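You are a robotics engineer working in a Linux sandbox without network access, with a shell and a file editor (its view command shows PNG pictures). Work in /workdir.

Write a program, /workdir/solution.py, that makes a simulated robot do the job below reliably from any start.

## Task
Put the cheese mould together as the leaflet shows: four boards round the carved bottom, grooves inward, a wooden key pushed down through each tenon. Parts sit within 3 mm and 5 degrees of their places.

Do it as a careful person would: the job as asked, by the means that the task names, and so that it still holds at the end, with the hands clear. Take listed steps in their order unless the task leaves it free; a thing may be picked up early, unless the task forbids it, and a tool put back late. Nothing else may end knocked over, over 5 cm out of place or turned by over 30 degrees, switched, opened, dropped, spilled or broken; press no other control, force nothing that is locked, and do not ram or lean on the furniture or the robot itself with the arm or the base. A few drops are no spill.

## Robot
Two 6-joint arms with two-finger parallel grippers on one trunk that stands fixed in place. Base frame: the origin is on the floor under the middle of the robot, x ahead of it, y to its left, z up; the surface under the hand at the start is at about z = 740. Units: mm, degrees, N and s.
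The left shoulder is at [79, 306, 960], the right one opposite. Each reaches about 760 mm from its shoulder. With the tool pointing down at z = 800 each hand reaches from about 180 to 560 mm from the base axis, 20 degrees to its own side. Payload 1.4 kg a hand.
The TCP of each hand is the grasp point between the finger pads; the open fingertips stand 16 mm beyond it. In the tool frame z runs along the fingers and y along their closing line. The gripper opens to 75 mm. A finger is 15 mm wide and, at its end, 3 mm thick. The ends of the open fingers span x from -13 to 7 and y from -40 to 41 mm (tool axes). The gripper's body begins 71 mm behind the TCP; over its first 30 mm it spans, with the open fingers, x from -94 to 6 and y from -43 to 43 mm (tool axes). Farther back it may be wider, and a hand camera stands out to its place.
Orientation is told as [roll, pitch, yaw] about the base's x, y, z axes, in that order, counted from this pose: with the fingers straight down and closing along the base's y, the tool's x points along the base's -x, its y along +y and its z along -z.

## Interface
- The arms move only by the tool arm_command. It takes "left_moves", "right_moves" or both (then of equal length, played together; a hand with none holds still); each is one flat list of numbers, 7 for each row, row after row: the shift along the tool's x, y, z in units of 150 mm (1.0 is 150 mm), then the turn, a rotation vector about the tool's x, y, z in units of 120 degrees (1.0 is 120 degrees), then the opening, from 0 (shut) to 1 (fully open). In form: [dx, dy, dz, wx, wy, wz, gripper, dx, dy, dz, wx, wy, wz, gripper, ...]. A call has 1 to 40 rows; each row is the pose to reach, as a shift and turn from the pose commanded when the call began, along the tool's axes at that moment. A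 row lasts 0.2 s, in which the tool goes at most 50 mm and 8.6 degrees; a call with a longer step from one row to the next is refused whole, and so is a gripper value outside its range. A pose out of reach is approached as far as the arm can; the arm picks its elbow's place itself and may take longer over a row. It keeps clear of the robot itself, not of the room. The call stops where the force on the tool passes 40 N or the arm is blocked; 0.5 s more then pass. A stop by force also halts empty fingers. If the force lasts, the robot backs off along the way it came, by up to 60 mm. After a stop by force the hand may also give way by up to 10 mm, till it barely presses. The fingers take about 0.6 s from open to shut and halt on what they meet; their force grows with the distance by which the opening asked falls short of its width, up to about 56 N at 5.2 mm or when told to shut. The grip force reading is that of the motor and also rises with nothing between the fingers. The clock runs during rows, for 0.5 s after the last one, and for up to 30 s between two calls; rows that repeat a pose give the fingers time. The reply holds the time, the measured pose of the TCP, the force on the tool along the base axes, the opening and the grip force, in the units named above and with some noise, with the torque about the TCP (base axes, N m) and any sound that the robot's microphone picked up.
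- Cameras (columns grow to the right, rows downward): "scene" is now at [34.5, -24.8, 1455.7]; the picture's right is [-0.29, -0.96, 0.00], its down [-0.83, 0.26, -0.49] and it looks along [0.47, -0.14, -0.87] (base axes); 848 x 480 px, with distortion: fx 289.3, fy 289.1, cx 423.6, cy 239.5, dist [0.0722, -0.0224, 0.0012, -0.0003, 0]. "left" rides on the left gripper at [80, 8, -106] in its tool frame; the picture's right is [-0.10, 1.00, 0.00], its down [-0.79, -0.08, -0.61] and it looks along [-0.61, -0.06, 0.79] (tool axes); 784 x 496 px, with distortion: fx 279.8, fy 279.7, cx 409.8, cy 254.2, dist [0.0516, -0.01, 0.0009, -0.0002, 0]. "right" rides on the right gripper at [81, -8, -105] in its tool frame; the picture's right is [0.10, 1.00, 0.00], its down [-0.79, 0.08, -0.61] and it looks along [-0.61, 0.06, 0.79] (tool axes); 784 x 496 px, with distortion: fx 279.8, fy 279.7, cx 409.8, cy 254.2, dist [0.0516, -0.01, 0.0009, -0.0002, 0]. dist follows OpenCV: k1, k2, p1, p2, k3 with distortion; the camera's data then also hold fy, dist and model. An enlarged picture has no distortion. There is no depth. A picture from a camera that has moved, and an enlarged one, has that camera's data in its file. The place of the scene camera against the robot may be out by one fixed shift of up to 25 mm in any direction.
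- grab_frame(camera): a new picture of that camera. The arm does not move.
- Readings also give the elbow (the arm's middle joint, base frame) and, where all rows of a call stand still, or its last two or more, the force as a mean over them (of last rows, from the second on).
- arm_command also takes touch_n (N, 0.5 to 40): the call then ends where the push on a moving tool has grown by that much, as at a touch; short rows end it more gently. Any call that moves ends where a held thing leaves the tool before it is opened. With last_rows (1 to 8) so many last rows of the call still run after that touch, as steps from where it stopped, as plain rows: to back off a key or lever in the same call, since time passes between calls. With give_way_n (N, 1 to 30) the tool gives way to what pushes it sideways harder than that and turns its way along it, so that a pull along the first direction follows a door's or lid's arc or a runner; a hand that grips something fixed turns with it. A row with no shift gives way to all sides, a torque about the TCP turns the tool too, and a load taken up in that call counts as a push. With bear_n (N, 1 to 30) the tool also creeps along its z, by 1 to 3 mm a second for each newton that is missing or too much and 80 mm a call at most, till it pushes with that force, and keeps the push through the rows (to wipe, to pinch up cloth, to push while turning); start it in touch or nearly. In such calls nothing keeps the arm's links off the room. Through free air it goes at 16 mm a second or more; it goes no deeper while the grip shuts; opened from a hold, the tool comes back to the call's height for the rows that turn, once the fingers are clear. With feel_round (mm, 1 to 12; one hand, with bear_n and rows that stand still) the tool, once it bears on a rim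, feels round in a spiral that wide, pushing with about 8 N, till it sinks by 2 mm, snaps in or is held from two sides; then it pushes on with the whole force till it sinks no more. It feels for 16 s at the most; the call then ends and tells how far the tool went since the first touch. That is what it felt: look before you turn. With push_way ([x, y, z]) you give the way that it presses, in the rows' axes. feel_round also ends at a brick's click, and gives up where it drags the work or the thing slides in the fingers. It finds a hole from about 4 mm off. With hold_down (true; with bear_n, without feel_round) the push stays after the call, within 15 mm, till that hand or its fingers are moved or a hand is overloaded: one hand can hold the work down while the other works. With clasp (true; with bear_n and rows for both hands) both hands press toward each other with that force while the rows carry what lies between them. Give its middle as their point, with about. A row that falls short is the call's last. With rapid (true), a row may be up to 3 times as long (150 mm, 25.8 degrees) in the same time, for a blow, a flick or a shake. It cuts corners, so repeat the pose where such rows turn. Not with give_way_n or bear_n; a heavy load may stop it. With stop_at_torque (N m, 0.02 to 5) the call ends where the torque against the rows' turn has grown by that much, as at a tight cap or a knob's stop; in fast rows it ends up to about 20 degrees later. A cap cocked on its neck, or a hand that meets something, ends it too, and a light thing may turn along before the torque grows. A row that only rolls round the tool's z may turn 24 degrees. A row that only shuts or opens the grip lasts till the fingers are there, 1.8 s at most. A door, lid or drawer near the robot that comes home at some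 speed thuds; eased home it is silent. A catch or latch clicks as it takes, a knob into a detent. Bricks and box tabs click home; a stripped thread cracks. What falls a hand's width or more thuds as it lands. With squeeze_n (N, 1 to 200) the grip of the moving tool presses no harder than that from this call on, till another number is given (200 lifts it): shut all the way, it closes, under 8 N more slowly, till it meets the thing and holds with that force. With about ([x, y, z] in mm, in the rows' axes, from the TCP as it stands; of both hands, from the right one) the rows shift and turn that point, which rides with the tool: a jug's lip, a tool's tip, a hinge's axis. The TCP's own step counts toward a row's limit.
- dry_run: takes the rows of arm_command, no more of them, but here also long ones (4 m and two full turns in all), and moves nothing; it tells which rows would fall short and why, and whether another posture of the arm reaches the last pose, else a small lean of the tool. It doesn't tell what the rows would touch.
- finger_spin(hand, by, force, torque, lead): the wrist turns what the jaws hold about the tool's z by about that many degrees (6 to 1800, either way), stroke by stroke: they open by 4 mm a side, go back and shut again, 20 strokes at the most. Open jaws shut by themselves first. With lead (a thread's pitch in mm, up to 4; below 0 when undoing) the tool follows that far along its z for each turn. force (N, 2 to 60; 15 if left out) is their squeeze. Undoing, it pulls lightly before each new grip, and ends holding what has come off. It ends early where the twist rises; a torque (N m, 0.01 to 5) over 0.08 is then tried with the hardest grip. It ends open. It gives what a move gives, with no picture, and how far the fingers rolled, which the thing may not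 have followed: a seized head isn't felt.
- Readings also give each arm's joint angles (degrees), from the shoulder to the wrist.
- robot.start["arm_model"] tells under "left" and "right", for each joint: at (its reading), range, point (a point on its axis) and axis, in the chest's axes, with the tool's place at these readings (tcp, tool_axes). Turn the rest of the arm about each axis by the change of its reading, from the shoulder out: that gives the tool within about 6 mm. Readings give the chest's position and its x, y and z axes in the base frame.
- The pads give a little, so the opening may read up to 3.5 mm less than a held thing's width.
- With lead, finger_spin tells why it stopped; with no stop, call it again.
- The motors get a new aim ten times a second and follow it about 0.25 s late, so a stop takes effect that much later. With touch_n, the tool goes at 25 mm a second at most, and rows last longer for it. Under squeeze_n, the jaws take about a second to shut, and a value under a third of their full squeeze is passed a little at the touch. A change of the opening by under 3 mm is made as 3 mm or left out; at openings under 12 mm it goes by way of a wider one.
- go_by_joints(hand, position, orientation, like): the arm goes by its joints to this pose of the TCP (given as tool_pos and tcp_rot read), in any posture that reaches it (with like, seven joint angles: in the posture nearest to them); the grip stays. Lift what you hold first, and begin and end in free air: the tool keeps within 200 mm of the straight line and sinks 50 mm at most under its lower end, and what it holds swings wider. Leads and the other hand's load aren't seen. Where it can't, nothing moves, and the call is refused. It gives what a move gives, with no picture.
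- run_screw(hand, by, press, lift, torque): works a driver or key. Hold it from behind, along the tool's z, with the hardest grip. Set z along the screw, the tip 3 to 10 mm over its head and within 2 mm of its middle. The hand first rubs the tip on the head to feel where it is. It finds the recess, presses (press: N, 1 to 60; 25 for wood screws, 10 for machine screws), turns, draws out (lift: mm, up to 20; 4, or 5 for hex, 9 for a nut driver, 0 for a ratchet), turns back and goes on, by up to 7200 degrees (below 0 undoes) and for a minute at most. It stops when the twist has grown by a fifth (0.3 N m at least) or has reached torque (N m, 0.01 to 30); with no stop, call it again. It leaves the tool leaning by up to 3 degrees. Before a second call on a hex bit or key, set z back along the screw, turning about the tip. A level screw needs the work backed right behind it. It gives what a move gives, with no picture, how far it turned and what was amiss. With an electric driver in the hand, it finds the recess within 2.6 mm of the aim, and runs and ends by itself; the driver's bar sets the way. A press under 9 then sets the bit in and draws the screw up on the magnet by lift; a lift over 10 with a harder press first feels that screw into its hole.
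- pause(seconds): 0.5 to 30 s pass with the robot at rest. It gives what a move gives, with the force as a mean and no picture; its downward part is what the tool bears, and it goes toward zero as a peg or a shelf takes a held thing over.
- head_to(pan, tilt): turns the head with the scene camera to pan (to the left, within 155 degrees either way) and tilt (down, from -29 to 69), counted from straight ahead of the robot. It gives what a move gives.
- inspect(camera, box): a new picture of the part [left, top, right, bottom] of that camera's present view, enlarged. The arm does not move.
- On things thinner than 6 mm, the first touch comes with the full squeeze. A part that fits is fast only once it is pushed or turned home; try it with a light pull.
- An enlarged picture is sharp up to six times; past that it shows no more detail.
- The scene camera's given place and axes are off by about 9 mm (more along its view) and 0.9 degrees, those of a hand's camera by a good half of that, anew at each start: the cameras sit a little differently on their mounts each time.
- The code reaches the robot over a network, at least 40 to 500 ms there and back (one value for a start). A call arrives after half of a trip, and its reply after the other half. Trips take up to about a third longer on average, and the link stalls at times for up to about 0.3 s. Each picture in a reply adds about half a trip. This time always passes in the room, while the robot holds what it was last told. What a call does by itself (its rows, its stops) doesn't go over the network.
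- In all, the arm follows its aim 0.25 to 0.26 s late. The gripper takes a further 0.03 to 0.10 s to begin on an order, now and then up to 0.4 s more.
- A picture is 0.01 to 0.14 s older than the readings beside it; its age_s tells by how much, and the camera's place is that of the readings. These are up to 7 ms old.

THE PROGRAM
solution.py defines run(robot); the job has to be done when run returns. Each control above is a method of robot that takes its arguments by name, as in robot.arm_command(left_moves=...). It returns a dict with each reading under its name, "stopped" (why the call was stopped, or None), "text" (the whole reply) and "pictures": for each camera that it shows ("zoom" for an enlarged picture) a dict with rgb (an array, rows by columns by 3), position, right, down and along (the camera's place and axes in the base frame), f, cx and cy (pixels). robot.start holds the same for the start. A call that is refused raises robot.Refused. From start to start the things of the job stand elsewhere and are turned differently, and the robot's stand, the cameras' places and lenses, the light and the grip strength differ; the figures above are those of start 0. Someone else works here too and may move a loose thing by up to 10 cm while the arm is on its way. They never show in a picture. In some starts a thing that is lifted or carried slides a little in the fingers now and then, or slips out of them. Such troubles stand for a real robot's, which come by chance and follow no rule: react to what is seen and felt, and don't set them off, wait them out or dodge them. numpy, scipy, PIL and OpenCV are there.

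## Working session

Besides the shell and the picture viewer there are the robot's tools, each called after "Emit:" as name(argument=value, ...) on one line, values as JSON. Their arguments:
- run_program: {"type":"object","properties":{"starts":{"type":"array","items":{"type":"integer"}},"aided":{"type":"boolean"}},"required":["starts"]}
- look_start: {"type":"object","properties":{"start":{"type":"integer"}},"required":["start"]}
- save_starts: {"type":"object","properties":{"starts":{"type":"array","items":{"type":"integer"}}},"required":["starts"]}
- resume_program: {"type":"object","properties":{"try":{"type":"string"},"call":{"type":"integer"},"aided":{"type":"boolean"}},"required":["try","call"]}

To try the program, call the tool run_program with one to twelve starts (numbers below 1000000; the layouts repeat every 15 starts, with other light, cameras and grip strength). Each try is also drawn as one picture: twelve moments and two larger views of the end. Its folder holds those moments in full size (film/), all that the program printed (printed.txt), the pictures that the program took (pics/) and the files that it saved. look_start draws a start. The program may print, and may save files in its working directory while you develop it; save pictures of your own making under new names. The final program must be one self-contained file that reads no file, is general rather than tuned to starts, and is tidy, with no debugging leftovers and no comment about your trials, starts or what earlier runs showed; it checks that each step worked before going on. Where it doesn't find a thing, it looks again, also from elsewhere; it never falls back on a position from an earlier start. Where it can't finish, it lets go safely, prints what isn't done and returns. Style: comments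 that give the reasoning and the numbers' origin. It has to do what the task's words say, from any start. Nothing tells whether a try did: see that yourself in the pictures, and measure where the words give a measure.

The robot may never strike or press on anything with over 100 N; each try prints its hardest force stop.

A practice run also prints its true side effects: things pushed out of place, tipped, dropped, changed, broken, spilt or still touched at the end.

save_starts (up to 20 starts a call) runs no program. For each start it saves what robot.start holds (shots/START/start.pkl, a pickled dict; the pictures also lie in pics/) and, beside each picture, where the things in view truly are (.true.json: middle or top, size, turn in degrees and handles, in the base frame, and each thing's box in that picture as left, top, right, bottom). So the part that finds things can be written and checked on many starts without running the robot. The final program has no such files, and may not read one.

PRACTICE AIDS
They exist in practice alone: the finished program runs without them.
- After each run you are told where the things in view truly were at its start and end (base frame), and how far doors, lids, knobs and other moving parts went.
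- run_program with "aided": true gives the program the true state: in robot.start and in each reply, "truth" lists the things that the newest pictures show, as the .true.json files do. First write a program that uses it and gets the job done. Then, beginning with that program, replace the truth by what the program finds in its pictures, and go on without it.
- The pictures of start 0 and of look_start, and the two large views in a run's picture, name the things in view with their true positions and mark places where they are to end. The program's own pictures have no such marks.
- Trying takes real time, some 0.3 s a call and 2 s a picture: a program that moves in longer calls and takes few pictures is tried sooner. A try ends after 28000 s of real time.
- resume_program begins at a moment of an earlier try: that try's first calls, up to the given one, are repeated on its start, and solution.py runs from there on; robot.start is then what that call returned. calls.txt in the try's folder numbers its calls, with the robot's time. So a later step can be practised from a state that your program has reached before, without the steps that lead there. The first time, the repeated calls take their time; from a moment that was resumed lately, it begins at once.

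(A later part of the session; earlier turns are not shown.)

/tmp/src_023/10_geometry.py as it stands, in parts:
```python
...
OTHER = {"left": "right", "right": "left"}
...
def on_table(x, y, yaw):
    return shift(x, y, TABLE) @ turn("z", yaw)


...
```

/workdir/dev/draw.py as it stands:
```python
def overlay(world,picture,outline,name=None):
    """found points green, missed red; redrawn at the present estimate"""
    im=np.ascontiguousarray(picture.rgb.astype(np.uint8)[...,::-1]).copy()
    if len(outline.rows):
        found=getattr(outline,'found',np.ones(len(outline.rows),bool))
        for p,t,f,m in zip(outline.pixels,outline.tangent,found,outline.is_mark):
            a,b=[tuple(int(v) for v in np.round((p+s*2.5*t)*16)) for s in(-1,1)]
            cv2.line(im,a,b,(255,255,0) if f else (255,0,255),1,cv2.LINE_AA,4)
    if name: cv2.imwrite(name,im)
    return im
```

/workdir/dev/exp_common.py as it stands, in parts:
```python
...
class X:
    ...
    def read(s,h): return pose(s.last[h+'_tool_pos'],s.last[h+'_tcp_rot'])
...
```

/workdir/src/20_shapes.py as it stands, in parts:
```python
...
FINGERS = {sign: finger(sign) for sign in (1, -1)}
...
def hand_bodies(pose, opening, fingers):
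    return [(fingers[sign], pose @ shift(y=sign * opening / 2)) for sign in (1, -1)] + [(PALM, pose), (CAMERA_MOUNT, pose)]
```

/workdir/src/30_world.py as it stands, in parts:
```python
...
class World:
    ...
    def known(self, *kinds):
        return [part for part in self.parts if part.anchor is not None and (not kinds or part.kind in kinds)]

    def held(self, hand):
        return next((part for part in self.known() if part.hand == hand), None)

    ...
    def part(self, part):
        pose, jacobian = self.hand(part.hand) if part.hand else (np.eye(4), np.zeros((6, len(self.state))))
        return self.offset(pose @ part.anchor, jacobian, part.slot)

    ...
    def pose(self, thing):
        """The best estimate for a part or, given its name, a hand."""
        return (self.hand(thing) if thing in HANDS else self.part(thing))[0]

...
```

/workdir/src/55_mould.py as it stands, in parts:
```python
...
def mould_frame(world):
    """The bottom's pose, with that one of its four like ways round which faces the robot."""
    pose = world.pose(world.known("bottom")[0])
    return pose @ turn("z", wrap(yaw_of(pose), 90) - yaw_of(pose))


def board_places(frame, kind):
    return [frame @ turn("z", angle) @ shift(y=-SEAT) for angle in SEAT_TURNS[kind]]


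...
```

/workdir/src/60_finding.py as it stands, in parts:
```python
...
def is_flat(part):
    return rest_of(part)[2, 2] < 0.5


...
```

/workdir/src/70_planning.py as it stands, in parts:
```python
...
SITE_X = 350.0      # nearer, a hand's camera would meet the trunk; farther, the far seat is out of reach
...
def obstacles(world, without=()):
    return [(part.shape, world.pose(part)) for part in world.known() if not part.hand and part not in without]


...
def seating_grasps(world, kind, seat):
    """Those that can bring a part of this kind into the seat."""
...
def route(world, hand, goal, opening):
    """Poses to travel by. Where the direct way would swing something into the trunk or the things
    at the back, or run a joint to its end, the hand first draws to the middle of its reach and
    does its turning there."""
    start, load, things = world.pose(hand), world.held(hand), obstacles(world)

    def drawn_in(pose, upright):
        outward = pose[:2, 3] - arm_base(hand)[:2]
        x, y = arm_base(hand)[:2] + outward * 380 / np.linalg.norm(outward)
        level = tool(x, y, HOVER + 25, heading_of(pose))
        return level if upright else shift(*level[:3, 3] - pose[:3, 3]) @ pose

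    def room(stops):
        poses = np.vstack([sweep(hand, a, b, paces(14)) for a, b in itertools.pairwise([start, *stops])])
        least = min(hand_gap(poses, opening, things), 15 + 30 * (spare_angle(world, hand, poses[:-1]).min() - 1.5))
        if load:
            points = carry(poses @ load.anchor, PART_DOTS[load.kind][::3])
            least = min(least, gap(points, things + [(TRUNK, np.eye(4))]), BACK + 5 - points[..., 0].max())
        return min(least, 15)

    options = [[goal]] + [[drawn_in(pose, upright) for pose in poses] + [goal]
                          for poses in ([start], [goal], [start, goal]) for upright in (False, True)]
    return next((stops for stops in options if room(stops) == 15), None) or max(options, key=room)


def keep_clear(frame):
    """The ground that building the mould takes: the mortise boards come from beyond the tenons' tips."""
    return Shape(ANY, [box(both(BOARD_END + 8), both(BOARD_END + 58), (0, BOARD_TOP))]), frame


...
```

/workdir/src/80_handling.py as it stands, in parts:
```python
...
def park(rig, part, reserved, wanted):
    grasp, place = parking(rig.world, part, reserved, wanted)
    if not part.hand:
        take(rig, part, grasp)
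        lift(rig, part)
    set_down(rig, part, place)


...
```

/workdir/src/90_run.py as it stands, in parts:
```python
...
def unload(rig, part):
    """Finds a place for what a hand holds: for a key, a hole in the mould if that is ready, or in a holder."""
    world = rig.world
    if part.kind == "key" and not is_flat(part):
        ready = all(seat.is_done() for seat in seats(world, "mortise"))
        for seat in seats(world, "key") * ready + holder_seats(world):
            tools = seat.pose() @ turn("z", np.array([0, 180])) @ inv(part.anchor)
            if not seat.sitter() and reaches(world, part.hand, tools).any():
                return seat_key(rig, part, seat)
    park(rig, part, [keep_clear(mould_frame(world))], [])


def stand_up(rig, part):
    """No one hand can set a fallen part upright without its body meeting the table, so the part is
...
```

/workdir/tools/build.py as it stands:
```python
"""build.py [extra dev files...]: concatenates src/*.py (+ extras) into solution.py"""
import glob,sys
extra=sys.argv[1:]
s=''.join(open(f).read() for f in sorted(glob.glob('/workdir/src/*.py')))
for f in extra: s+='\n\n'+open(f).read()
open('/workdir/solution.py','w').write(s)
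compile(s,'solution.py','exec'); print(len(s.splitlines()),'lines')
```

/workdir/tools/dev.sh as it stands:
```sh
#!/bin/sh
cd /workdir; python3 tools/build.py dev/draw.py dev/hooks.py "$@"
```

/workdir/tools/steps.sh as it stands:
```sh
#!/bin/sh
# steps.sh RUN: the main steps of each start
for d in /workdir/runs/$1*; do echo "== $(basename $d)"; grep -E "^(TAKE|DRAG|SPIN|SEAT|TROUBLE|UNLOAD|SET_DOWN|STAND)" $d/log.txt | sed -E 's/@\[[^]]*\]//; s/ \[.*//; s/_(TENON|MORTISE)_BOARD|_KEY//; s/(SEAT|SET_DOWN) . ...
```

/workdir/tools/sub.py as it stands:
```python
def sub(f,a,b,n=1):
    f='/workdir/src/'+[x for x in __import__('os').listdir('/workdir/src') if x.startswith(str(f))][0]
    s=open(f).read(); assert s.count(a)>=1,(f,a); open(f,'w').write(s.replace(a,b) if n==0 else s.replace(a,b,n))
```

```bash
cd /workdir; cut -c1-170 runs/024_start74/log.txt | tail -110
```

```text
  mv left 4 t225 [357.2 -1.3 904.1] lag [-0.2 1.9 -6.2] F [-2.9 3.6 -2.5] w 0.0  
SURVEY
  mv left 29 t232 [191.3 540.3 964.5] lag [1.3 0.4 -0.8] F [2.9 0.9 0.1] w 0.0  
  pic 1 scene b0:0.99 h6:0.82
  pic 2 scene t1:0.95 m3:0.86 h6:0.93 k9:0.93
  pic 3 scene t2:0.93 m4:0.96 h5:0.87
  pic 4 scene t1:0.86 m3:0.91
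  pic 5 scene t2:0.91 m4:0.98 h5:0.94 k7:0.84 k8:0.84
  pic 6 scene m4:0.96 h5:0.93 k7:0.86 k8:0.89
  pic 7 scene b0:0.95 t1:0.93 h6:0.94 k9:0.93 k10:0.87
  pic 8 scene t2:0.83 m4:0.96 h5:0.95 k7:0.86 k8:0.89
  pic 9 scene m4:0.93 h5:0.95 k7:0.84 k8:0.89
  pic 10 scene b0:0.95 t1:0.92 h6:0.94 k9:0.93 k10:0.91
  pic 11 scene b0:0.85 t1:0.84 h6:0.94 k9:0.93 k10:0.87
FIND_GROOVE tenon1@[375.5 -298.9 740.0]
FIND_GROOVE tenon2@[319.9 299.4 740.0]
FIND_GROOVE mortise3@[260.1 -299.4 740.0]
FIND_GROOVE mortise4@[396.8 482.3 740.0]
CHECKPOINT 199
TAKE tenon2@[319.9 299.4 740.0] left c0.2 o38
  mv left 22 t239 [320.8 305.3 903.7] lag [-0.3 1.0 -1.1] F [1.6 0.5 0.1] w 38.0  
  pic 12 scene b0:0.87 t1:0.82 t2:0.73 m3:0.79 m4:0.86 h6:0.86
  pic 13 left t2:0.96
  mv left 6 t241 [320.3 303.6 834.7] lag [1.1 0.2 1.4] F [0.0 -1.2 0.4] w 38.0  
  pic 14 left t2:0.81
  mv left 4 t243 [319.8 304.1 822.5] lag [0.4 -0.8 2.1] F [-0.3 0.2 0.9] w 38.0  
  mv left 5 t244 [321.9 305.0 785.4] lag [0.8 -0.7 1.7] F [0.6 -0.5 1.3] w 38.0  
  pic 15 left t2:0.95
  mv left 2 t246 [320.8 303.8 785.4] lag [0.1 -0.4 1.0] F [0.0 -1.2 0.8] w 17.5  
LIFT tenon2@[319.8 300.0 740.0]
  mv left 4 t247 [318.0 305.4 827.0] lag [-3.3 0.1 -2.1] F [2.5 -0.3 -3.0] w 17.5  
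  pic 16 left t2:0.96
SEAT_TENON_BOARD tenon2@[317.2 301.9 781.0] [289.9 -2.4 740.0]
  mv left 4 t249 [318.3 306.5 904.4] lag [-3.3 0.6 -2.5] F [-0.2 0.1 -4.9] w 17.5  
  mv left 10 t251 [335.6 252.7 903.5] lag [0.5 0.7 -1.0] F [-2.0 0.9 -1.0] w 17.5  
DROP at [315.7 252.1 861.4]
  mv left 2 t253 [335.9 252.2 903.6] lag [0.8 0.2 -0.8] F [-2.2 0.3 -0.7] w 44.4  
  mv left 2 t254 [334.4 252.5 904.0] lag [-0.7 0.5 -0.3] F [0.0 1.0 0.2] w 0.0  
  mv left 15 t258 [265.6 2.0 905.3] lag [-0.0 1.0 0.3] F [-0.9 1.5 -0.4] w 0.0  
TROUBLE the tenon is not in the fingers in seat_tenon_board
CHECKPOINT 216
SECURE
  mv left 2 t259 [265.6 2.0 905.3] lag [-0.0 1.0 0.3] F [-1.0 1.7 0.0] w 0.0  
SURVEY
  mv left 27 t265 [189.8 540.4 965.5] lag [-0.1 0.5 0.6] F [1.2 1.1 -0.3] w 0.0  
  pic 17 scene b0:0.99 h6:0.82
  pic 18 scene t1:0.93 m3:0.86 h6:0.93 k9:0.93
  pic 19 scene t1:0.86 m3:0.88
  pic 20 scene m4:0.98 h5:0.94 k7:0.84 k8:0.84
  pic 21 scene m4:0.96 h5:0.93 k7:0.86 k8:0.89
  pic 22 scene b0:0.95 t1:0.93 h6:0.94 k9:0.93 k10:0.91
  pic 23 scene m4:0.96 h5:0.95 k7:0.86 k8:0.89
  pic 24 scene m4:0.93 h5:0.95 k7:0.88 k8:0.89
  pic 25 scene b0:0.95 t1:0.96 h6:0.94 k9:0.93 k10:0.91
  pic 26 scene b0:0.85 t1:0.84 h6:0.94 k9:0.93 k10:0.87
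  pic 28 scene b0:0.88 t2:0.74 h5:0.92 k7:0.84
  pic 28 scene b0:0.88 t2:0.93 h5:0.92 k7:0.84
  pic 28 scene b0:0.88 t2:0.23 h5:0.92 k7:0.84
  pic 28 scene b0:0.88 t2:0.28 h5:0.92 k7:0.84
STAND_UP tenon2@[338.7 241.9 749.0]
CHECKPOINT 231
TAKE tenon2@[338.7 241.9 749.0] left c0.0 o75
  mv left 19 t273 [373.2 285.6 905.3] lag [-1.5 1.3 0.4] F [0.9 1.4 0.9] w 75.0  
  pic 29 scene b0:0.89 t1:0.82 t2:0.87 m3:0.81 m4:0.89 h6:0.86
  pic 30 left t2:0.79 h5:0.84
  mv left 8 t276 [373.3 282.3 804.2] lag [0.1 0.4 2.2] F [-0.2 0.0 0.8] w 75.0  
  pic 31 left t2:0.76
  mv left 4 t277 [374.5 283.8 792.8] lag [0.3 0.5 2.2] F [-0.4 0.1 0.8] w 75.0  
  mv left 5 t279 [375.9 283.3 757.1] lag [0.9 0.8 2.5] F [-0.6 0.1 1.4] w 75.0  
  pic 32 left t2:0.81
  mv left 2 t280 [375.9 284.6 757.6] lag [0.7 0.9 2.2] F [-0.4 -0.2 1.9] w 63.5  
LIFT tenon2@[339.7 241.3 748.9]
  mv left 4 t281 [373.0 284.0 796.6] lag [-2.4 1.2 -3.4] F [-0.3 -1.4 -2.4] w 63.5  
  pic 33 left t2:0.77 h5:0.88
HAND_OVER tenon2@[338.1 240.0 787.1] right c0.0 o40
  mv left 2 t283 [372.3 283.2 826.1] lag [-3.4 0.8 -3.4] F [-2.1 -0.8 -2.1] w 63.5  
  mv left 4 t284 [373.7 282.8 905.0] lag [-1.7 0.8 -3.6] F [-0.7 0.0 -2.9] w 63.5  
  mv left 19 t288 [428.4 55.3 950.7] lag [0.1 2.8 -3.3] F [-1.8 0.3 -0.8] w 63.5  
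  pic 34 left b0:0.96 t2:0.86
  mv right 26 t295 [341.8 -46.6 927.8] lag [0.2 -1.7 -2.1] F [1.8 -0.8 1.2] w 40.7  
  mv right 9 t297 [353.3 -36.9 1006.6] lag [0.6 -2.0 -0.9] F [-0.4 -0.7 -1.2] w 40.7  
  pic 35 right b0:0.99 t2:0.85 m4:0.90 h5:0.79
  mv right 5 t299 [346.9 -12.6 984.1] lag [-0.5 -0.8 0.8] F [-6.9 -3.5 -2.1] w 40.7  
  mv right 4 t300 [349.2 -12.0 989.5] lag [0.1 0.5 -0.3] F [6.3 1.9 1.4] w 40.7  
  pic 36 right b0:0.99 t2:0.97 m4:0.92 h5:0.86
  mv right 4 t302 [345.8 -3.9 977.4] lag [1.5 -1.1 0.9] F [6.2 1.7 1.3] w 40.7  
  mv right 5 t304 [340.1 23.1 954.6] lag [-0.2 -0.6 3.6] F [-0.2 -1.1 1.3] w 40.7  
  pic 37 right b0:0.99 t2:0.97 m4:0.87 h5:0.78
  mv right 2 t305 [340.2 22.6 953.3] lag [-0.4 -0.2 2.8] F [-0.8 -1.4 0.0] w 17.5  
  mv left 2 t306 [427.8 54.6 952.3] lag [0.4 2.0 -1.8] F [-1.5 0.5 0.4] w 75.0  
  mv left 4 t307 [422.9 86.7 985.3] lag [-0.7 -0.8 -4.0] F [-6.4 -0.7 -3.1] w 75.0  
  pic 38 right b0:0.99 t2:0.97 m4:0.91 h5:0.81
UNLOAD tenon2@[379.7 63.1 921.7]
PARK tenon2@[379.7 63.1 921.7]
SET_DOWN tenon2@[379.7 63.1 921.7]
  mv left 9 t310 [387.0 106.9 928.0] lag [-0.7 -0.4 -2.0] F [1.9 -1.3 0.2] w 75.0  
  mv left 24 t316 [191.3 538.0 964.1] lag [1.2 -2.0 -0.7] F [0.1 0.9 0.7] w 75.0  
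  mv right 8 t318 [306.5 -12.8 925.8] lag [-2.2 -0.5 -4.7] F [2.0 1.7 0.0] w 17.5  
  mv right 17 t322 [494.3 -292.3 897.7] lag [-1.8 0.7 -7.4] F [2.0 1.1 -0.3] w 17.5  
  pic 39 scene b0:0.87 t1:0.70 t2:0.91 m3:0.76 m4:0.91 h5:0.86 h6:0.84 k7:0.67
  pic 40 right b0:0.98 t1:0.92 t2:0.96 h5:0.85 h6:0.92 k8:0.73 k9:0.80 k10:0.85
  mv right 7 t325 [520.1 -293.3 836.0] lag [-1.7 1.3 -2.7] F [-11.1 -1.5 -0.2] w 17.5  
  pic 41 right b0:0.89 t1:0.94 t2:0.96 h5:0.76 h6:0.94 k9:0.83 k10:0.83
  mv right 6 t327 [518.0 -293.7 795.3] lag [-0.9 1.0 0.6] F [5.6 0.0 0.7] w 17.5  
  pic 42 right t1:0.87 t2:0.96 h6:0.95 k9:0.82 k10:0.85
  mv right 6 t329 [520.1 -293.3 786.8] lag [-1.4 0.8 2.9] F [-3.4 0.2 0.2] w 17.5  
RELEASE tenon2@[559.7 -270.6 740.2]
  mv right 2 t330 [522.0 -293.5 785.5] lag [0.6 0.8 1.6] F [-0.4 0.2 0.4] w 38.4  
  mv right 4 t331 [520.8 -292.6 828.5] lag [-0.8 0.9 -5.4] F [-6.1 -0.8 -2.3] w 38.4  
  pic 43 right t2:0.96 h6:0.95 k9:0.84 k10:0.86
```

```bash
cd /workdir; python3 - <<'E'
exec(open('/workdir/tools/sub.py').read())
sub(70,'''    """Poses to travel by. Where the direct way would swing something into the trunk or the things
    at the back, or run a joint to its end, the hand first draws to the middle of its reach and
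    does its turning there."""
    start, load, things = world.pose(hand), world.held(hand), obstacles(world)
''','''    """Poses to travel by. Where the direct way would swing something into the trunk, the other hand
    or the things at the back, or run a joint to its end, the hand first draws to the middle of its
    reach and does its turning there."""
    start, load = world.pose(hand), world.held(hand)
    things = obstacles(world, [load]) + hand_bodies(world.pose(OTHER[hand]), world.width[OTHER[hand]], FINGERS)
''')
sub(70,'for part in world.known() if not part.hand and part not in without]','for part in world.known() if part not in without]')
E
grep -n "obstacles(" src/*.py; echo "key 0.35 0" > dev/drop.txt; echo "023_start74 410" > dev/resume.txt; sh tools/dev.sh dev/exp_drop.py
```

```text
src/70_planning.py:32:def obstacles(world, without=()):
src/70_planning.py:154:    things = obstacles(world, [part]) if things is None else things
src/70_planning.py:223:    things = obstacles(world, [load]) + hand_bodies(world.pose(OTHER[hand]), world.width[OTHER[hand]], FINGERS)
src/70_planning.py:258:    start, fixed = mould_frame(world), obstacles(world, world.known("bottom", "tenon", "mortise"))
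src/70_planning.py:273:    things, options = obstacles(world, world.known("bottom")), []
src/70_planning.py:291:    frame, things, options = mould_frame(world), obstacles(world, world.known("bottom")), []
src/70_planning.py:314:    things, pose = obstacles(world, [part]), world.pose(part)
2179 lines
```

Emit:
resume_program(try="023_start74", call=410)

```text
start 74: the program ran to its end; ended at 585 s after 117 calls; force stops 0; side effects: none; picture: runs/025_start74/film.png
truly, at the start (base frame, mm): carved mould bottom middle [604.0, 188.0, 751.0], turned 21.0 degrees; tenon board middle [312.0, 114.0, 772.0], turned -13.0 degrees; mortise board middle [383.0, 484.0, 772.0], turned 11.0 degrees; tenon board middle [434.0, -35.0, 772.0], turned 160.0 degrees; mortise board middle [559.0, -123.0, 772.0], turned 4.0 degrees; wooden key middle [452.0, 395.0, 773.0], turned -90.0 degrees; wooden key middle [512.0, 395.0, 773.0], turned -90.0 degrees; wooden key middle [452.0, -195.0, 773.0], turned -90.0 degrees; wooden key middle [512.0, -195.0, 773.0], turned -90.0 degrees
truly, at the end (base frame, mm): carved mould bottom middle [353.0, 6.0, 751.0], turned 4.0 degrees; tenon board middle [286.0, 1.0, 772.0], turned -86.0 degrees; mortise board middle [348.0, 74.0, 772.0], turned -176.0 degrees; tenon board middle [420.0, 9.0, 772.0], turned 94.0 degrees; mortise board middle [358.0, -62.0, 772.0], turned 4.0 degrees; wooden key middle [426.0, -72.0, 794.0], turned 3.0 degrees; wooden key middle [512.0, 395.0, 773.0], turned -90.0 degrees; wooden key middle [452.0, -195.0, 773.0], turned -90.0 degrees; wooden key middle [512.0, -195.0, 773.0], turned -90.0 degrees; leaflet middle [808.0, 66.0, 873.0], turned -93.0 degrees
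in seat_key pic 16: Looking again: the key is not in the fingers.
stood up
```

View /workdir/runs/025_start74/film.png

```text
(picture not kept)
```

```bash
cd /workdir; sed -n '/DROP/,$p' runs/025_start74/log.txt | cut -c1-150 | grep -v "pic .* scene"
```

```text
DROP at [473.8 283.1 848.1]
  mv left 2 t495 [473.0 281.6 906.1] lag [-0.3 1.1 1.7] F [-1.1 -0.2 0.3] w 45.3  
  mv left 2 t496 [472.9 281.7 905.6] lag [-0.4 1.2 1.3] F [0.1 0.1 0.3] w 0.0  
  mv left 14 t500 [420.1 85.7 906.1] lag [0.4 0.5 1.1] F [-1.8 2.3 -0.3] w 0.0  
TROUBLE the key is not in the fingers in seat_key
CHECKPOINT 447
SECURE
  mv left 2 t501 [420.1 85.6 906.1] lag [0.4 0.4 1.1] F [-2.1 0.7 -0.6] w 0.0  
SURVEY
  mv left 26 t507 [190.3 540.7 964.5] lag [0.3 0.7 -0.4] F [-0.2 -0.3 0.0] w 0.0  
STAND_UP key7@[498.7 252.7 743.5]
CHECKPOINT 467
TAKE key7@[498.7 252.7 743.5] left c2.0 o24
  mv left 21 t516 [487.2 257.6 907.1] lag [-1.0 0.5 2.1] F [-0.9 0.6 0.3] w 23.9  
  pic 35 left k7:0.91
  mv left 8 t518 [486.7 256.8 800.2] lag [1.3 -0.0 2.6] F [-0.2 0.1 1.2] w 23.9  
  pic 36 left k7:0.95
  mv left 4 t520 [496.6 255.2 791.4] lag [0.2 0.9 1.7] F [-1.0 0.6 1.2] w 23.9  
  mv left 4 t521 [490.8 255.4 786.4] lag [1.5 1.1 1.0] F [1.9 1.3 0.2] w 23.9  
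  mv left 4 t523 [492.9 254.0 788.7] lag [-1.6 0.6 -1.7] F [0.0 0.5 -0.8] w 23.9  
  mv left 5 t524 [506.2 249.3 756.7] lag [-1.8 0.4 1.5] F [-3.5 1.1 2.3] w 23.9  
  pic 37 left k7:0.96
  mv left 2 t526 [506.3 249.8 758.0] lag [-1.6 0.7 1.6] F [-2.7 -0.3 1.0] w 6.7  
LIFT key7@[498.9 252.8 743.5]
  mv left 4 t527 [504.6 249.7 796.3] lag [-3.5 0.7 -4.5] F [1.7 -0.2 -1.1] w 6.7  
  pic 38 left k7:0.87
HAND_OVER key7@[497.7 252.7 781.6] right c0.0 o30
  mv left 2 t528 [506.7 249.9 825.6] lag [-1.4 1.0 -5.2] F [0.6 -0.2 -2.0] w 6.7  
  mv left 4 t530 [507.5 250.0 904.6] lag [-0.4 1.1 -5.7] F [-1.1 0.1 -2.9] w 6.7  
  mv left 19 t534 [380.4 -56.3 941.1] lag [0.0 1.7 0.1] F [-1.1 0.5 0.0] w 6.7  
  pic 39 left k7:0.88
  mv right 23 t540 [409.0 -152.3 926.9] lag [-0.1 -2.2 -3.0] F [1.7 -1.1 -0.5] w 30.4  
  mv right 9 t542 [361.7 -169.2 1000.6] lag [-0.2 1.2 -3.5] F [0.4 0.1 -1.4] w 30.4  
  pic 40 right b0:0.86 t1:0.89 m3:0.89 m4:0.91 k7:0.91
  mv right 5 t544 [363.0 -147.2 986.2] lag [0.8 -0.9 0.1] F [1.1 -1.5 0.2] w 30.4  
  pic 41 right t1:0.75 m3:0.82 m4:0.90 k7:0.92
  mv right 4 t546 [365.8 -133.7 978.4] lag [0.9 -0.9 2.9] F [-0.3 -1.2 0.9] w 30.4  
  mv right 5 t547 [369.5 -104.4 956.1] lag [-0.4 -0.3 1.8] F [-1.0 -0.5 0.5] w 30.4  
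  pic 42 right t1:0.85 m3:0.85 m4:0.85 k7:0.92
  mv right 2 t548 [369.1 -105.0 956.2] lag [-0.3 -0.0 1.9] F [-0.5 0.0 0.5] w 6.2  
  mv left 2 t550 [379.4 -56.6 939.6] lag [0.0 0.8 0.3] F [-1.5 1.5 -0.7] w 20.7  
  mv left 4 t551 [388.0 -15.9 960.4] lag [-0.7 -0.5 -5.2] F [3.0 -1.9 0.1] w 20.7  
  pic 43 right t1:0.85 m3:0.86 m4:0.86 k7:0.73
UNLOAD key7@[379.1 -56.8 922.6]
SEAT_KEY key7@[379.1 -56.8 922.6] [429.5 -76.6 762.9]
  mv left 30 t558 [192.4 540.4 966.4] lag [1.9 0.0 1.2] F [0.8 -0.4 -0.3] w 20.7  
  mv right 15 t562 [427.8 -76.2 905.3] lag [0.1 0.3 1.6] F [-2.5 -2.0 -1.2] w 6.2  
  pic 45 right t1:0.92 m3:0.84 h6:0.94 k7:0.92 k10:0.80
  mv right 4 t564 [425.5 -78.5 893.6] lag [-0.6 0.0 1.1] F [-2.6 -0.7 0.5] w 6.2  
  pic 46 right t1:0.93 m3:0.83 h6:0.93 k7:0.77
  mv right 4 t565 [427.3 -78.4 879.8] lag [-0.5 -0.3 1.0] F [-4.0 -1.7 0.0] w 6.2  
  pic 47 right t1:0.93 m3:0.81 h6:0.88 k7:0.69
  mv right 7 t567 [426.8 -77.8 864.4] lag [-1.0 -0.0 -2.2] F [3.4 1.3 -0.7] w 6.2  
  pic 48 right b0:0.78 t1:0.93 m3:0.77 h6:0.76 k7:0.79
  >> key 0 [-1.1 -1.5 40.4][-0.2 0.3 0.1] out 1.5
  mv right 7 t569 [426.6 -77.9 856.7] lag [-1.7 0.2 -2.1] F [2.8 1.4 -0.8] w 6.2  
  pic 49 right t1:0.93 m3:0.78 k7:0.80
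  >> key 1 [-0.7 -1.3 32.8][-0.0 -0.1 0.1] out 1.3
  mv right 8 t572 [428.7 -77.4 858.5] lag [0.0 -0.2 2.2] F [1.7 0.4 -0.3] w 6.2  
  pic 50 right t1:0.96 m3:0.78 h6:0.76 k7:0.80
  >> key 2 [1.3 -0.0 35.0][0.2 -0.3 -0.0] out 0.0
  mv right 3 t573 [428.9 -77.4 864.0] lag [0.2 -0.1 -1.5] F [-3.8 -1.5 -0.2] w 6.2  
  mv right 7 t575 [428.5 -78.0 857.6] lag [0.3 0.6 1.2] F [1.5 1.4 0.4] w 6.2  
  pic 51 right t1:0.92 m3:0.78 h6:0.75 k7:0.84
  >> key 1 [0.9 -0.8 34.3][0.2 -0.2 -0.0] out 0.8
  mv right 8 t577 [428.5 -77.9 854.1] lag [0.7 -0.7 0.6] F [2.8 1.7 1.5] w 6.2  
  pic 52 right t1:0.92 m3:0.78 k7:0.66
  >> key 2 [1.1 -0.6 30.8][0.2 -0.2 -0.0] out 0.6
  mv right 7 t579 [427.5 -77.3 847.4] lag [0.0 -0.4 1.0] F [0.7 0.8 0.3] w 6.2  
  pic 53 right t1:0.92 m3:0.74 k7:0.84
  >> key 3 [0.2 -0.9 24.0][0.2 -0.1 -0.1] out 0.9
  mv right 3 t581 [428.0 -78.0 840.1] lag [0.6 0.4 2.3] F [8.4 5.1 0.3] w 6.2  
  pic 54 right t1:0.92 m3:0.70 k7:0.91
  >> key 4 [0.0 -0.4 16.3][0.4 -0.1 -0.1] out 0.4
  mv right 5 t582 [428.1 -77.7 822.6] lag [-0.0 1.2 4.7] F [-0.1 0.1 2.3] w 6.2  
  pic 55 right t1:0.96 m3:0.70 k7:0.87
  >> key 5 [0.2 -0.1 -0.7][0.3 -0.1 -0.2] out 0.1
RELEASE key7@[430.3 -77.0 762.2]
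  mv right 2 t584 [427.8 -77.5 821.1] lag [-0.2 1.1 3.0] F [-0.2 0.1 0.2] w 20.2  
  mv right 4 t585 [426.3 -79.5 862.2] lag [-1.5 -0.9 -5.8] F [0.2 0.0 -1.0] w 20.2  
  pic 56 right t1:0.96 m3:0.82 k7:0.89
```

```bash
cd /workdir; python3 - <<'E'
exec(open('/workdir/tools/sub.py').read())
sub(90,'''    park(rig, part, [keep_clear(mould_frame(world))], [])


def stand_up''','''    places = [] if part.kind == "key" or is_flat(part) else board_places(on_table(SITE_X, 0, 0), part.kind)
    park(rig, part, [keep_clear(mould_frame(world))], [seating_grasps(world, part.kind, place) for place in places])


def stand_up''')
E
sh tools/dev.sh; cp -r src /tmp/src_026
```

```text
2148 lines
```

Emit:
run_program(starts=[88,89,90,91,92,93,94,95,96,97,98,101])

```text
start 88: the program ran to its end; ended at 613 s after 504 calls; force stops 0; side effects: none; picture: runs/026_start88/film.png
truly, at the start (base frame, mm): carved mould bottom middle [521.0, 104.0, 751.0], turned -52.0 degrees; tenon board middle [496.0, 368.0, 772.0], turned 7.0 degrees; mortise board middle [380.0, 566.0, 772.0], turned -144.0 degrees; tenon board middle [305.0, 56.0, 772.0], turned 177.0 degrees; mortise board middle [595.0, -102.0, 772.0], turned 117.0 degrees; wooden key middle [452.0, 445.0, 773.0], turned -90.0 degrees; wooden key middle [512.0, 445.0, 773.0], turned -90.0 degrees; wooden key middle [452.0, -145.0, 773.0], turned -90.0 degrees; wooden key middle [512.0, -145.0, 773.0], turned -90.0 degrees
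truly, at the end (base frame, mm): carved mould bottom middle [346.0, 53.0, 751.0], turned -89.0 degrees; tenon board middle [279.0, 52.0, 772.0], turned -89.0 degrees; mortise board middle [345.0, 121.0, 772.0], turned -179.0 degrees; tenon board middle [413.0, 54.0, 772.0], turned 90.0 degrees; mortise board middle [346.0, -14.0, 772.0], turned 1.0 degrees; wooden key middle [413.0, 135.0, 794.0], turned -178.0 degrees; wooden key middle [277.0, 132.0, 794.0], turned -179.0 degrees; wooden key middle [413.0, -27.0, 794.0], turned -179.0 degrees; wooden key middle [279.0, -30.0, 794.0], turned -179.0 degrees
The mould is together.
real 1162 s, 237 pictures

start 89: the program ran to its end; ended at 630 s after 559 calls; force stops 0; side effects: none; picture: runs/026_start89/film.png
truly, at the start (base frame, mm): carved mould bottom middle [604.0, 188.0, 751.0], turned 21.0 degrees; tenon board middle [312.0, 114.0, 772.0], turned -13.0 degrees; mortise board middle [383.0, 484.0, 772.0], turned 11.0 degrees; tenon board middle [434.0, -35.0, 772.0], turned 160.0 degrees; mortise board middle [559.0, -123.0, 772.0], turned 4.0 degrees; wooden key middle [452.0, 395.0, 773.0], turned -90.0 degrees; wooden key middle [512.0, 395.0, 773.0], turned -90.0 degrees; wooden key middle [452.0, -195.0, 773.0], turned -90.0 degrees; wooden key middle [512.0, -195.0, 773.0], turned -90.0 degrees
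truly, at the end (base frame, mm): carved mould bottom middle [355.0, 3.0, 751.0], turned 3.0 degrees; tenon board middle [288.0, -2.0, 772.0], turned -86.0 degrees; mortise board middle [350.0, 69.0, 772.0], turned -177.0 degrees; tenon board middle [422.0, 6.0, 772.0], turned 94.0 degrees; mortise board middle [359.0, -65.0, 772.0], turned 3.0 degrees; wooden key middle [417.0, 86.0, 794.0], turned -175.0 degrees; wooden key middle [283.0, 79.0, 794.0], turned -176.0 degrees; wooden key middle [428.0, -75.0, 794.0], turned -176.0 degrees; wooden key middle [292.0, -83.0, 794.0], turned -177.0 degrees
The mould is together.
real 1186 s, 260 pictures

start 90: the program ran to its end; ended at 596 s after 438 calls; force stops 0; side effects: none; picture: runs/026_start90/film.png
truly, at the start (base frame, mm): carved mould bottom middle [509.0, -181.0, 751.0], turned -113.0 degrees; tenon board middle [634.0, 181.0, 772.0], turned -130.0 degrees; mortise board middle [302.0, 206.0, 772.0], turned 133.0 degrees; tenon board middle [319.0, -359.0, 772.0], turned 143.0 degrees; mortise board middle [615.0, -516.0, 772.0], turned -99.0 degrees; wooden key middle [452.0, 145.0, 773.0], turned -90.0 degrees; wooden key middle [512.0, 145.0, 773.0], turned -90.0 degrees; wooden key middle [452.0, -445.0, 773.0], turned -90.0 degrees; wooden key middle [512.0, -445.0, 773.0], turned -90.0 degrees
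truly, at the end (base frame, mm): carved mould bottom middle [339.0, -46.0, 751.0], turned -93.0 degrees; tenon board middle [406.0, -49.0, 772.0], turned 87.0 degrees; mortise board middle [342.0, 22.0, 772.0], turned 177.0 degrees; tenon board middle [272.0, -42.0, 772.0], turned -93.0 degrees; mortise board middle [336.0, -113.0, 772.0], turned -3.0 degrees; wooden key middle [410.0, 31.0, 794.0], turned 178.0 degrees; wooden key middle [276.0, 40.0, 794.0], turned 178.0 degrees; wooden key middle [402.0, -131.0, 794.0], turned 178.0 degrees; wooden key middle [268.0, -123.0, 794.0], turned 177.0 degrees
The mould is together.
real 1088 s, 215 pictures

start 91: the program ran to its end; ended at 684 s after 601 calls; force stops 0; side effects: none; picture: runs/026_start91/film.png
truly, at the start (base frame, mm): carved mould bottom middle [488.0, -62.0, 751.0], turned 164.0 degrees; tenon board middle [315.0, 146.0, 772.0], turned 106.0 degrees; mortise board middle [573.0, 249.0, 772.0], turned 26.0 degrees; tenon board middle [446.0, -340.0, 772.0], turned -10.0 degrees; mortise board middle [627.0, 46.0, 772.0], turned -102.0 degrees; wooden key middle [502.0, 345.0, 773.0], turned -90.0 degrees; wooden key middle [562.0, 345.0, 773.0], turned -90.0 degrees; wooden key middle [562.0, -245.0, 773.0], turned -90.0 degrees
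truly, at the end (base frame, mm): carved mould bottom middle [345.0, 15.0, 751.0], turned -180.0 degrees; tenon board middle [277.0, 16.0, 772.0], turned -90.0 degrees; mortise board middle [344.0, -53.0, 772.0], turned 0.0 degrees; tenon board middle [412.0, 15.0, 772.0], turned 90.0 degrees; mortise board middle [345.0, 82.0, 772.0], turned 180.0 degrees; wooden key middle [411.0, 95.0, 794.0], turned -180.0 degrees; wooden key middle [277.0, 97.0, 794.0], turned 0.0 degrees; wooden key middle [412.0, -67.0, 794.0], turned -180.0 degrees; wooden key middle [276.0, -66.0, 794.0], turned 180.0 degrees
in drag pic 40: Looking again: a bottom is not where it was.
The mould is together.
real 1258 s, 273 pictures

start 92: the program ran to its end; ended at 671 s after 504 calls; force stops 0; side effects: none; picture: runs/026_start92/film.png
truly, at the start (base frame, mm): carved mould bottom middle [444.0, -95.0, 751.0], turned 167.0 degrees; tenon board middle [604.0, -27.0, 772.0], turned -57.0 degrees; mortise board middle [424.0, 125.0, 772.0], turned -156.0 degrees; tenon board middle [610.0, -410.0, 772.0], turned 54.0 degrees; mortise board middle [496.0, -236.0, 772.0], turned 8.0 degrees; wooden key middle [502.0, 295.0, 773.0], turned -90.0 degrees; wooden key middle [562.0, 295.0, 773.0], turned -90.0 degrees; wooden key middle [502.0, -295.0, 773.0], turned -90.0 degrees; wooden key middle [562.0, -295.0, 773.0], turned -90.0 degrees
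truly, at the end (base frame, mm): carved mould bottom middle [369.0, -21.0, 751.0], turned 176.0 degrees; tenon board middle [436.0, -24.0, 772.0], turned 86.0 degrees; mortise board middle [374.0, 47.0, 772.0], turned 176.0 degrees; tenon board middle [302.0, -16.0, 772.0], turned -94.0 degrees; mortise board middle [364.0, -87.0, 772.0], turned -3.0 degrees; wooden key middle [308.0, 65.0, 794.0], turned 176.0 degrees; wooden key middle [442.0, 56.0, 794.0], turned 176.0 degrees; wooden key middle [431.0, -105.0, 794.0], turned 176.0 degrees; wooden key middle [297.0, -98.0, 794.0], turned 176.0 degrees
The mould is together.
real 1244 s, 239 pictures

start 93: the program ran to its end; ended at 1011 s after 679 calls; force stops 0; side effects: none; picture: runs/026_start93/film.png
truly, at the start (base frame, mm): carved mould bottom middle [478.0, -123.0, 751.0], turned 144.0 degrees; tenon board middle [607.0, -182.0, 772.0], turned -100.0 degrees; mortise board middle [520.0, 27.0, 772.0], turned 179.0 degrees; tenon board middle [406.0, -319.0, 772.0], turned -155.0 degrees; mortise board middle [535.0, -441.0, 772.0], turned -171.0 degrees; wooden key middle [502.0, 95.0, 773.0], turned -90.0 degrees; wooden key middle [562.0, 95.0, 773.0], turned -90.0 degrees; wooden key middle [502.0, -495.0, 773.0], turned -90.0 degrees; wooden key middle [562.0, -495.0, 773.0], turned -90.0 degrees
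truly, at the end (base frame, mm): carved mould bottom middle [350.0, -12.0, 751.0], turned 175.0 degrees; tenon board middle [417.0, -16.0, 772.0], turned 85.0 degrees; mortise board middle [356.0, 56.0, 772.0], turned 176.0 degrees; tenon board middle [282.0, -6.0, 772.0], turned -95.0 degrees; mortise board middle [343.0, -78.0, 772.0], turned -4.0 degrees; wooden key middle [425.0, 65.0, 794.0], turned 175.0 degrees; wooden key middle [291.0, 75.0, 794.0], turned 173.0 degrees; wooden key middle [409.0, -97.0, 794.0], turned 174.0 degrees; wooden key middle [274.0, -87.0, 794.0], turned 175.0 degrees
in seat_tenon_board pic 94: Looking again: a tenon board would not go over the bottom's edge.
in release pic 94: Looking again: the right arm stopped: row 2 (row 2: joint 4 at its end (1 is at the shoulder); short by 14.0 mm and 0.0 degrees).
in seat_mortise_board pic 168: Looking again: the right arm stopped: stopped in row 4 (right hand): the held thing left the tool; the commanded pose is now the measured one.
The mould is together.
real 1776 s, 316 pictures

start 94: the program ran to its end; ended at 596 s after 517 calls; force stops 0; side effects: none; picture: runs/026_start94/film.png
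truly, at the start (base frame, mm): carved mould bottom middle [479.0, -79.0, 751.0], turned -67.0 degrees; tenon board middle [518.0, 94.0, 772.0], turned 28.0 degrees; mortise board middle [581.0, 298.0, 772.0], turned 143.0 degrees; tenon board middle [560.0, -222.0, 772.0], turned -163.0 degrees; mortise board middle [464.0, -342.0, 772.0], turned -4.0 degrees; wooden key middle [502.0, 195.0, 773.0], turned -90.0 degrees; wooden key middle [562.0, 195.0, 773.0], turned -90.0 degrees; wooden key middle [502.0, -395.0, 773.0], turned -90.0 degrees
truly, at the end (base frame, mm): carved mould bottom middle [367.0, 9.0, 751.0], turned -88.0 degrees; tenon board middle [434.0, 11.0, 772.0], turned 92.0 degrees; mortise board middle [364.0, 75.0, 772.0], turned -178.0 degrees; tenon board middle [300.0, 6.0, 772.0], turned -88.0 degrees; mortise board middle [369.0, -59.0, 772.0], turned 2.0 degrees; wooden key middle [430.0, 92.0, 794.0], turned -178.0 degrees; wooden key middle [296.0, 87.0, 794.0], turned -178.0 degrees; wooden key middle [302.0, -76.0, 794.0], turned 2.0 degrees; wooden key middle [437.0, -71.0, 794.0], turned 2.0 degrees
The mould is together.
real 1141 s, 240 pictures

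start 95: the program ran to its end; ended at 951 s after 621 calls; force stops 0; side effects: none; picture: runs/026_start95/film.png
truly, at the start (base frame, mm): carved mould bottom middle [468.0, -47.0, 751.0], turned 16.0 degrees; tenon board middle [594.0, 119.0, 772.0], turned -19.0 degrees; mortise board middle [374.0, 128.0, 772.0], turned -175.0 degrees; tenon board middle [335.0, 64.0, 772.0], turned -175.0 degrees; mortise board middle [668.0, -200.0, 772.0], turned 94.0 degrees; wooden key middle [452.0, 245.0, 773.0], turned -90.0 degrees; wooden key middle [512.0, 245.0, 773.0], turned -90.0 degrees; wooden key middle [452.0, -345.0, 773.0], turned -90.0 degrees; wooden key middle [512.0, -345.0, 773.0], turned -90.0 degrees
truly, at the end (base frame, mm): carved mould bottom middle [369.0, 14.0, 751.0], turned 5.0 degrees; tenon board middle [436.0, 20.0, 772.0], turned 95.0 degrees; mortise board middle [364.0, 82.0, 772.0], turned -175.0 degrees; tenon board middle [302.0, 9.0, 772.0], turned -85.0 degrees; mortise board middle [375.0, -53.0, 772.0], turned 5.0 degrees; wooden key middle [295.0, 90.0, 794.0], turned -175.0 degrees; wooden key middle [429.0, 101.0, 794.0], turned -175.0 degrees; wooden key middle [444.0, -60.0, 794.0], turned -175.0 degrees; wooden key middle [308.0, -72.0, 794.0], turned -175.0 degrees
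in set_down pic 32: Looking again: the left arm stopped: stopped in row 5 (left hand): the held thing left the tool; the commanded pose is now the measured one.
The mould is together.
real 1702 s, 291 pictures

start 96: the program ran to its end; ended at 823 s after 545 calls; force stops 0; side effects: none; picture: runs/026_start96/film.png
truly, at the start (base frame, mm): carved mould bottom middle [540.0, -116.0, 751.0], turned -121.0 degrees; tenon board middle [537.0, 327.0, 772.0], turned -26.0 degrees; mortise board middle [534.0, 148.0, 772.0], turned -175.0 degrees; tenon board middle [622.0, -329.0, 772.0], turned -85.0 degrees; mortise board middle [411.0, 68.0, 772.0], turned -9.0 degrees; wooden key middle [452.0, 245.0, 773.0], turned -90.0 degrees; wooden key middle [512.0, 245.0, 773.0], turned -90.0 degrees; wooden key middle [452.0, -345.0, 773.0], turned -90.0 degrees; wooden key middle [512.0, -345.0, 773.0], turned -90.0 degrees
truly, at the end (base frame, mm): carved mould bottom middle [344.0, -12.0, 751.0], turned -93.0 degrees; tenon board middle [277.0, -8.0, 772.0], turned -93.0 degrees; mortise board middle [348.0, 55.0, 772.0], turned 177.0 degrees; tenon board middle [411.0, -15.0, 772.0], turned 87.0 degrees; mortise board middle [341.0, -79.0, 772.0], turned -3.0 degrees; wooden key middle [415.0, 66.0, 794.0], turned 178.0 degrees; wooden key middle [281.0, 73.0, 794.0], turned 177.0 degrees; wooden key middle [406.0, -96.0, 794.0], turned 177.0 degrees; wooden key middle [272.0, -89.0, 794.0], turned 177.0 degrees
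The mould is together.
real 1424 s, 254 pictures

start 97: the program ran to its end; ended at 845 s after 551 calls; force stops 0; side effects: none; picture: runs/026_start97/film.png
truly, at the start (base frame, mm): carved mould bottom middle [355.0, -2.0, 751.0], turned -45.0 degrees; tenon board middle [565.0, 137.0, 772.0], turned 110.0 degrees; mortise board middle [323.0, 199.0, 772.0], turned 49.0 degrees; tenon board middle [519.0, -90.0, 772.0], turned -123.0 degrees; mortise board middle [644.0, -300.0, 772.0], turned -70.0 degrees; wooden key middle [452.0, 295.0, 773.0], turned -90.0 degrees; wooden key middle [512.0, 295.0, 773.0], turned -90.0 degrees; wooden key middle [452.0, -295.0, 773.0], turned -90.0 degrees; wooden key middle [512.0, -295.0, 773.0], turned -90.0 degrees
truly, at the end (base frame, mm): carved mould bottom middle [355.0, 30.0, 751.0], turned -3.0 degrees; tenon board middle [422.0, 26.0, 772.0], turned 87.0 degrees; mortise board middle [358.0, 99.0, 772.0], turned 176.0 degrees; tenon board middle [288.0, 35.0, 772.0], turned -93.0 degrees; mortise board middle [352.0, -37.0, 772.0], turned -4.0 degrees; wooden key middle [426.0, 107.0, 794.0], turned 177.0 degrees; wooden key middle [291.0, 117.0, 794.0], turned 177.0 degrees; wooden key middle [418.0, -55.0, 794.0], turned 176.0 degrees; wooden key middle [284.0, -46.0, 794.0], turned 176.0 degrees
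in survey pic 19: Looking again: the left arm stopped: row 17 (row 17: joint 4 at its end (1 is at the shoulder); short by 22.0 mm and 2.0 degrees).
The mould is together.
real 1456 s, 261 pictures

start 98: the program ran to its end; ended at 612 s after 500 calls; force stops 0; side effects: none; picture: runs/026_start98/film.png
truly, at the start (base frame, mm): carved mould bottom middle [552.0, 62.0, 751.0], turned 173.0 degrees; tenon board middle [630.0, 267.0, 772.0], turned -98.0 degrees; mortise board middle [458.0, 194.0, 772.0], turned -18.0 degrees; tenon board middle [570.0, -79.0, 772.0], turned 14.0 degrees; mortise board middle [467.0, -297.0, 772.0], turned 90.0 degrees; wooden key middle [502.0, 345.0, 773.0], turned -90.0 degrees; wooden key middle [562.0, 345.0, 773.0], turned -90.0 degrees; wooden key middle [502.0, -245.0, 773.0], turned -90.0 degrees; wooden key middle [562.0, -245.0, 773.0], turned -90.0 degrees
truly, at the end (base frame, mm): carved mould bottom middle [361.0, -6.0, 751.0], turned 177.0 degrees; tenon board middle [294.0, -2.0, 772.0], turned -93.0 degrees; mortise board middle [364.0, 61.0, 772.0], turned 177.0 degrees; tenon board middle [428.0, -9.0, 772.0], turned 87.0 degrees; mortise board middle [358.0, -74.0, 772.0], turned -3.0 degrees; wooden key middle [433.0, 71.0, 794.0], turned 177.0 degrees; wooden key middle [298.0, 79.0, 794.0], turned -3.0 degrees; wooden key middle [289.0, -83.0, 794.0], turned -3.0 degrees; wooden key middle [424.0, -91.0, 794.0], turned -3.0 degrees
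The mould is together.
real 1136 s, 232 pictures

start 101: the program ran to its end; ended at 741 s after 518 calls; force stops 0; side effects: none; picture: runs/026_start101/film.png
truly, at the start (base frame, mm): carved mould bottom middle [362.0, 152.0, 751.0], turned -48.0 degrees; tenon board middle [574.0, 236.0, 772.0], turned 127.0 degrees; mortise board middle [540.0, 512.0, 772.0], turned -3.0 degrees; tenon board middle [405.0, 7.0, 772.0], turned 160.0 degrees; mortise board middle [585.0, -122.0, 772.0], turned 70.0 degrees; wooden key middle [452.0, 445.0, 773.0], turned -90.0 degrees; wooden key middle [512.0, 445.0, 773.0], turned -90.0 degrees; wooden key middle [452.0, -145.0, 773.0], turned -90.0 degrees; wooden key middle [512.0, -145.0, 773.0], turned -90.0 degrees
truly, at the end (base frame, mm): carved mould bottom middle [349.0, 42.0, 751.0], turned -88.0 degrees; tenon board middle [416.0, 44.0, 772.0], turned 93.0 degrees; mortise board middle [345.0, 109.0, 772.0], turned -178.0 degrees; tenon board middle [282.0, 39.0, 772.0], turned -87.0 degrees; mortise board middle [353.0, -26.0, 772.0], turned 2.0 degrees; wooden key middle [412.0, 125.0, 794.0], turned -176.0 degrees; wooden key middle [278.0, 120.0, 794.0], turned -177.0 degrees; wooden key middle [420.0, -37.0, 794.0], turned -177.0 degrees; wooden key middle [286.0, -42.0, 794.0], turned -178.0 degrees
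The mould is together.
real 1350 s, 242 pictures
```

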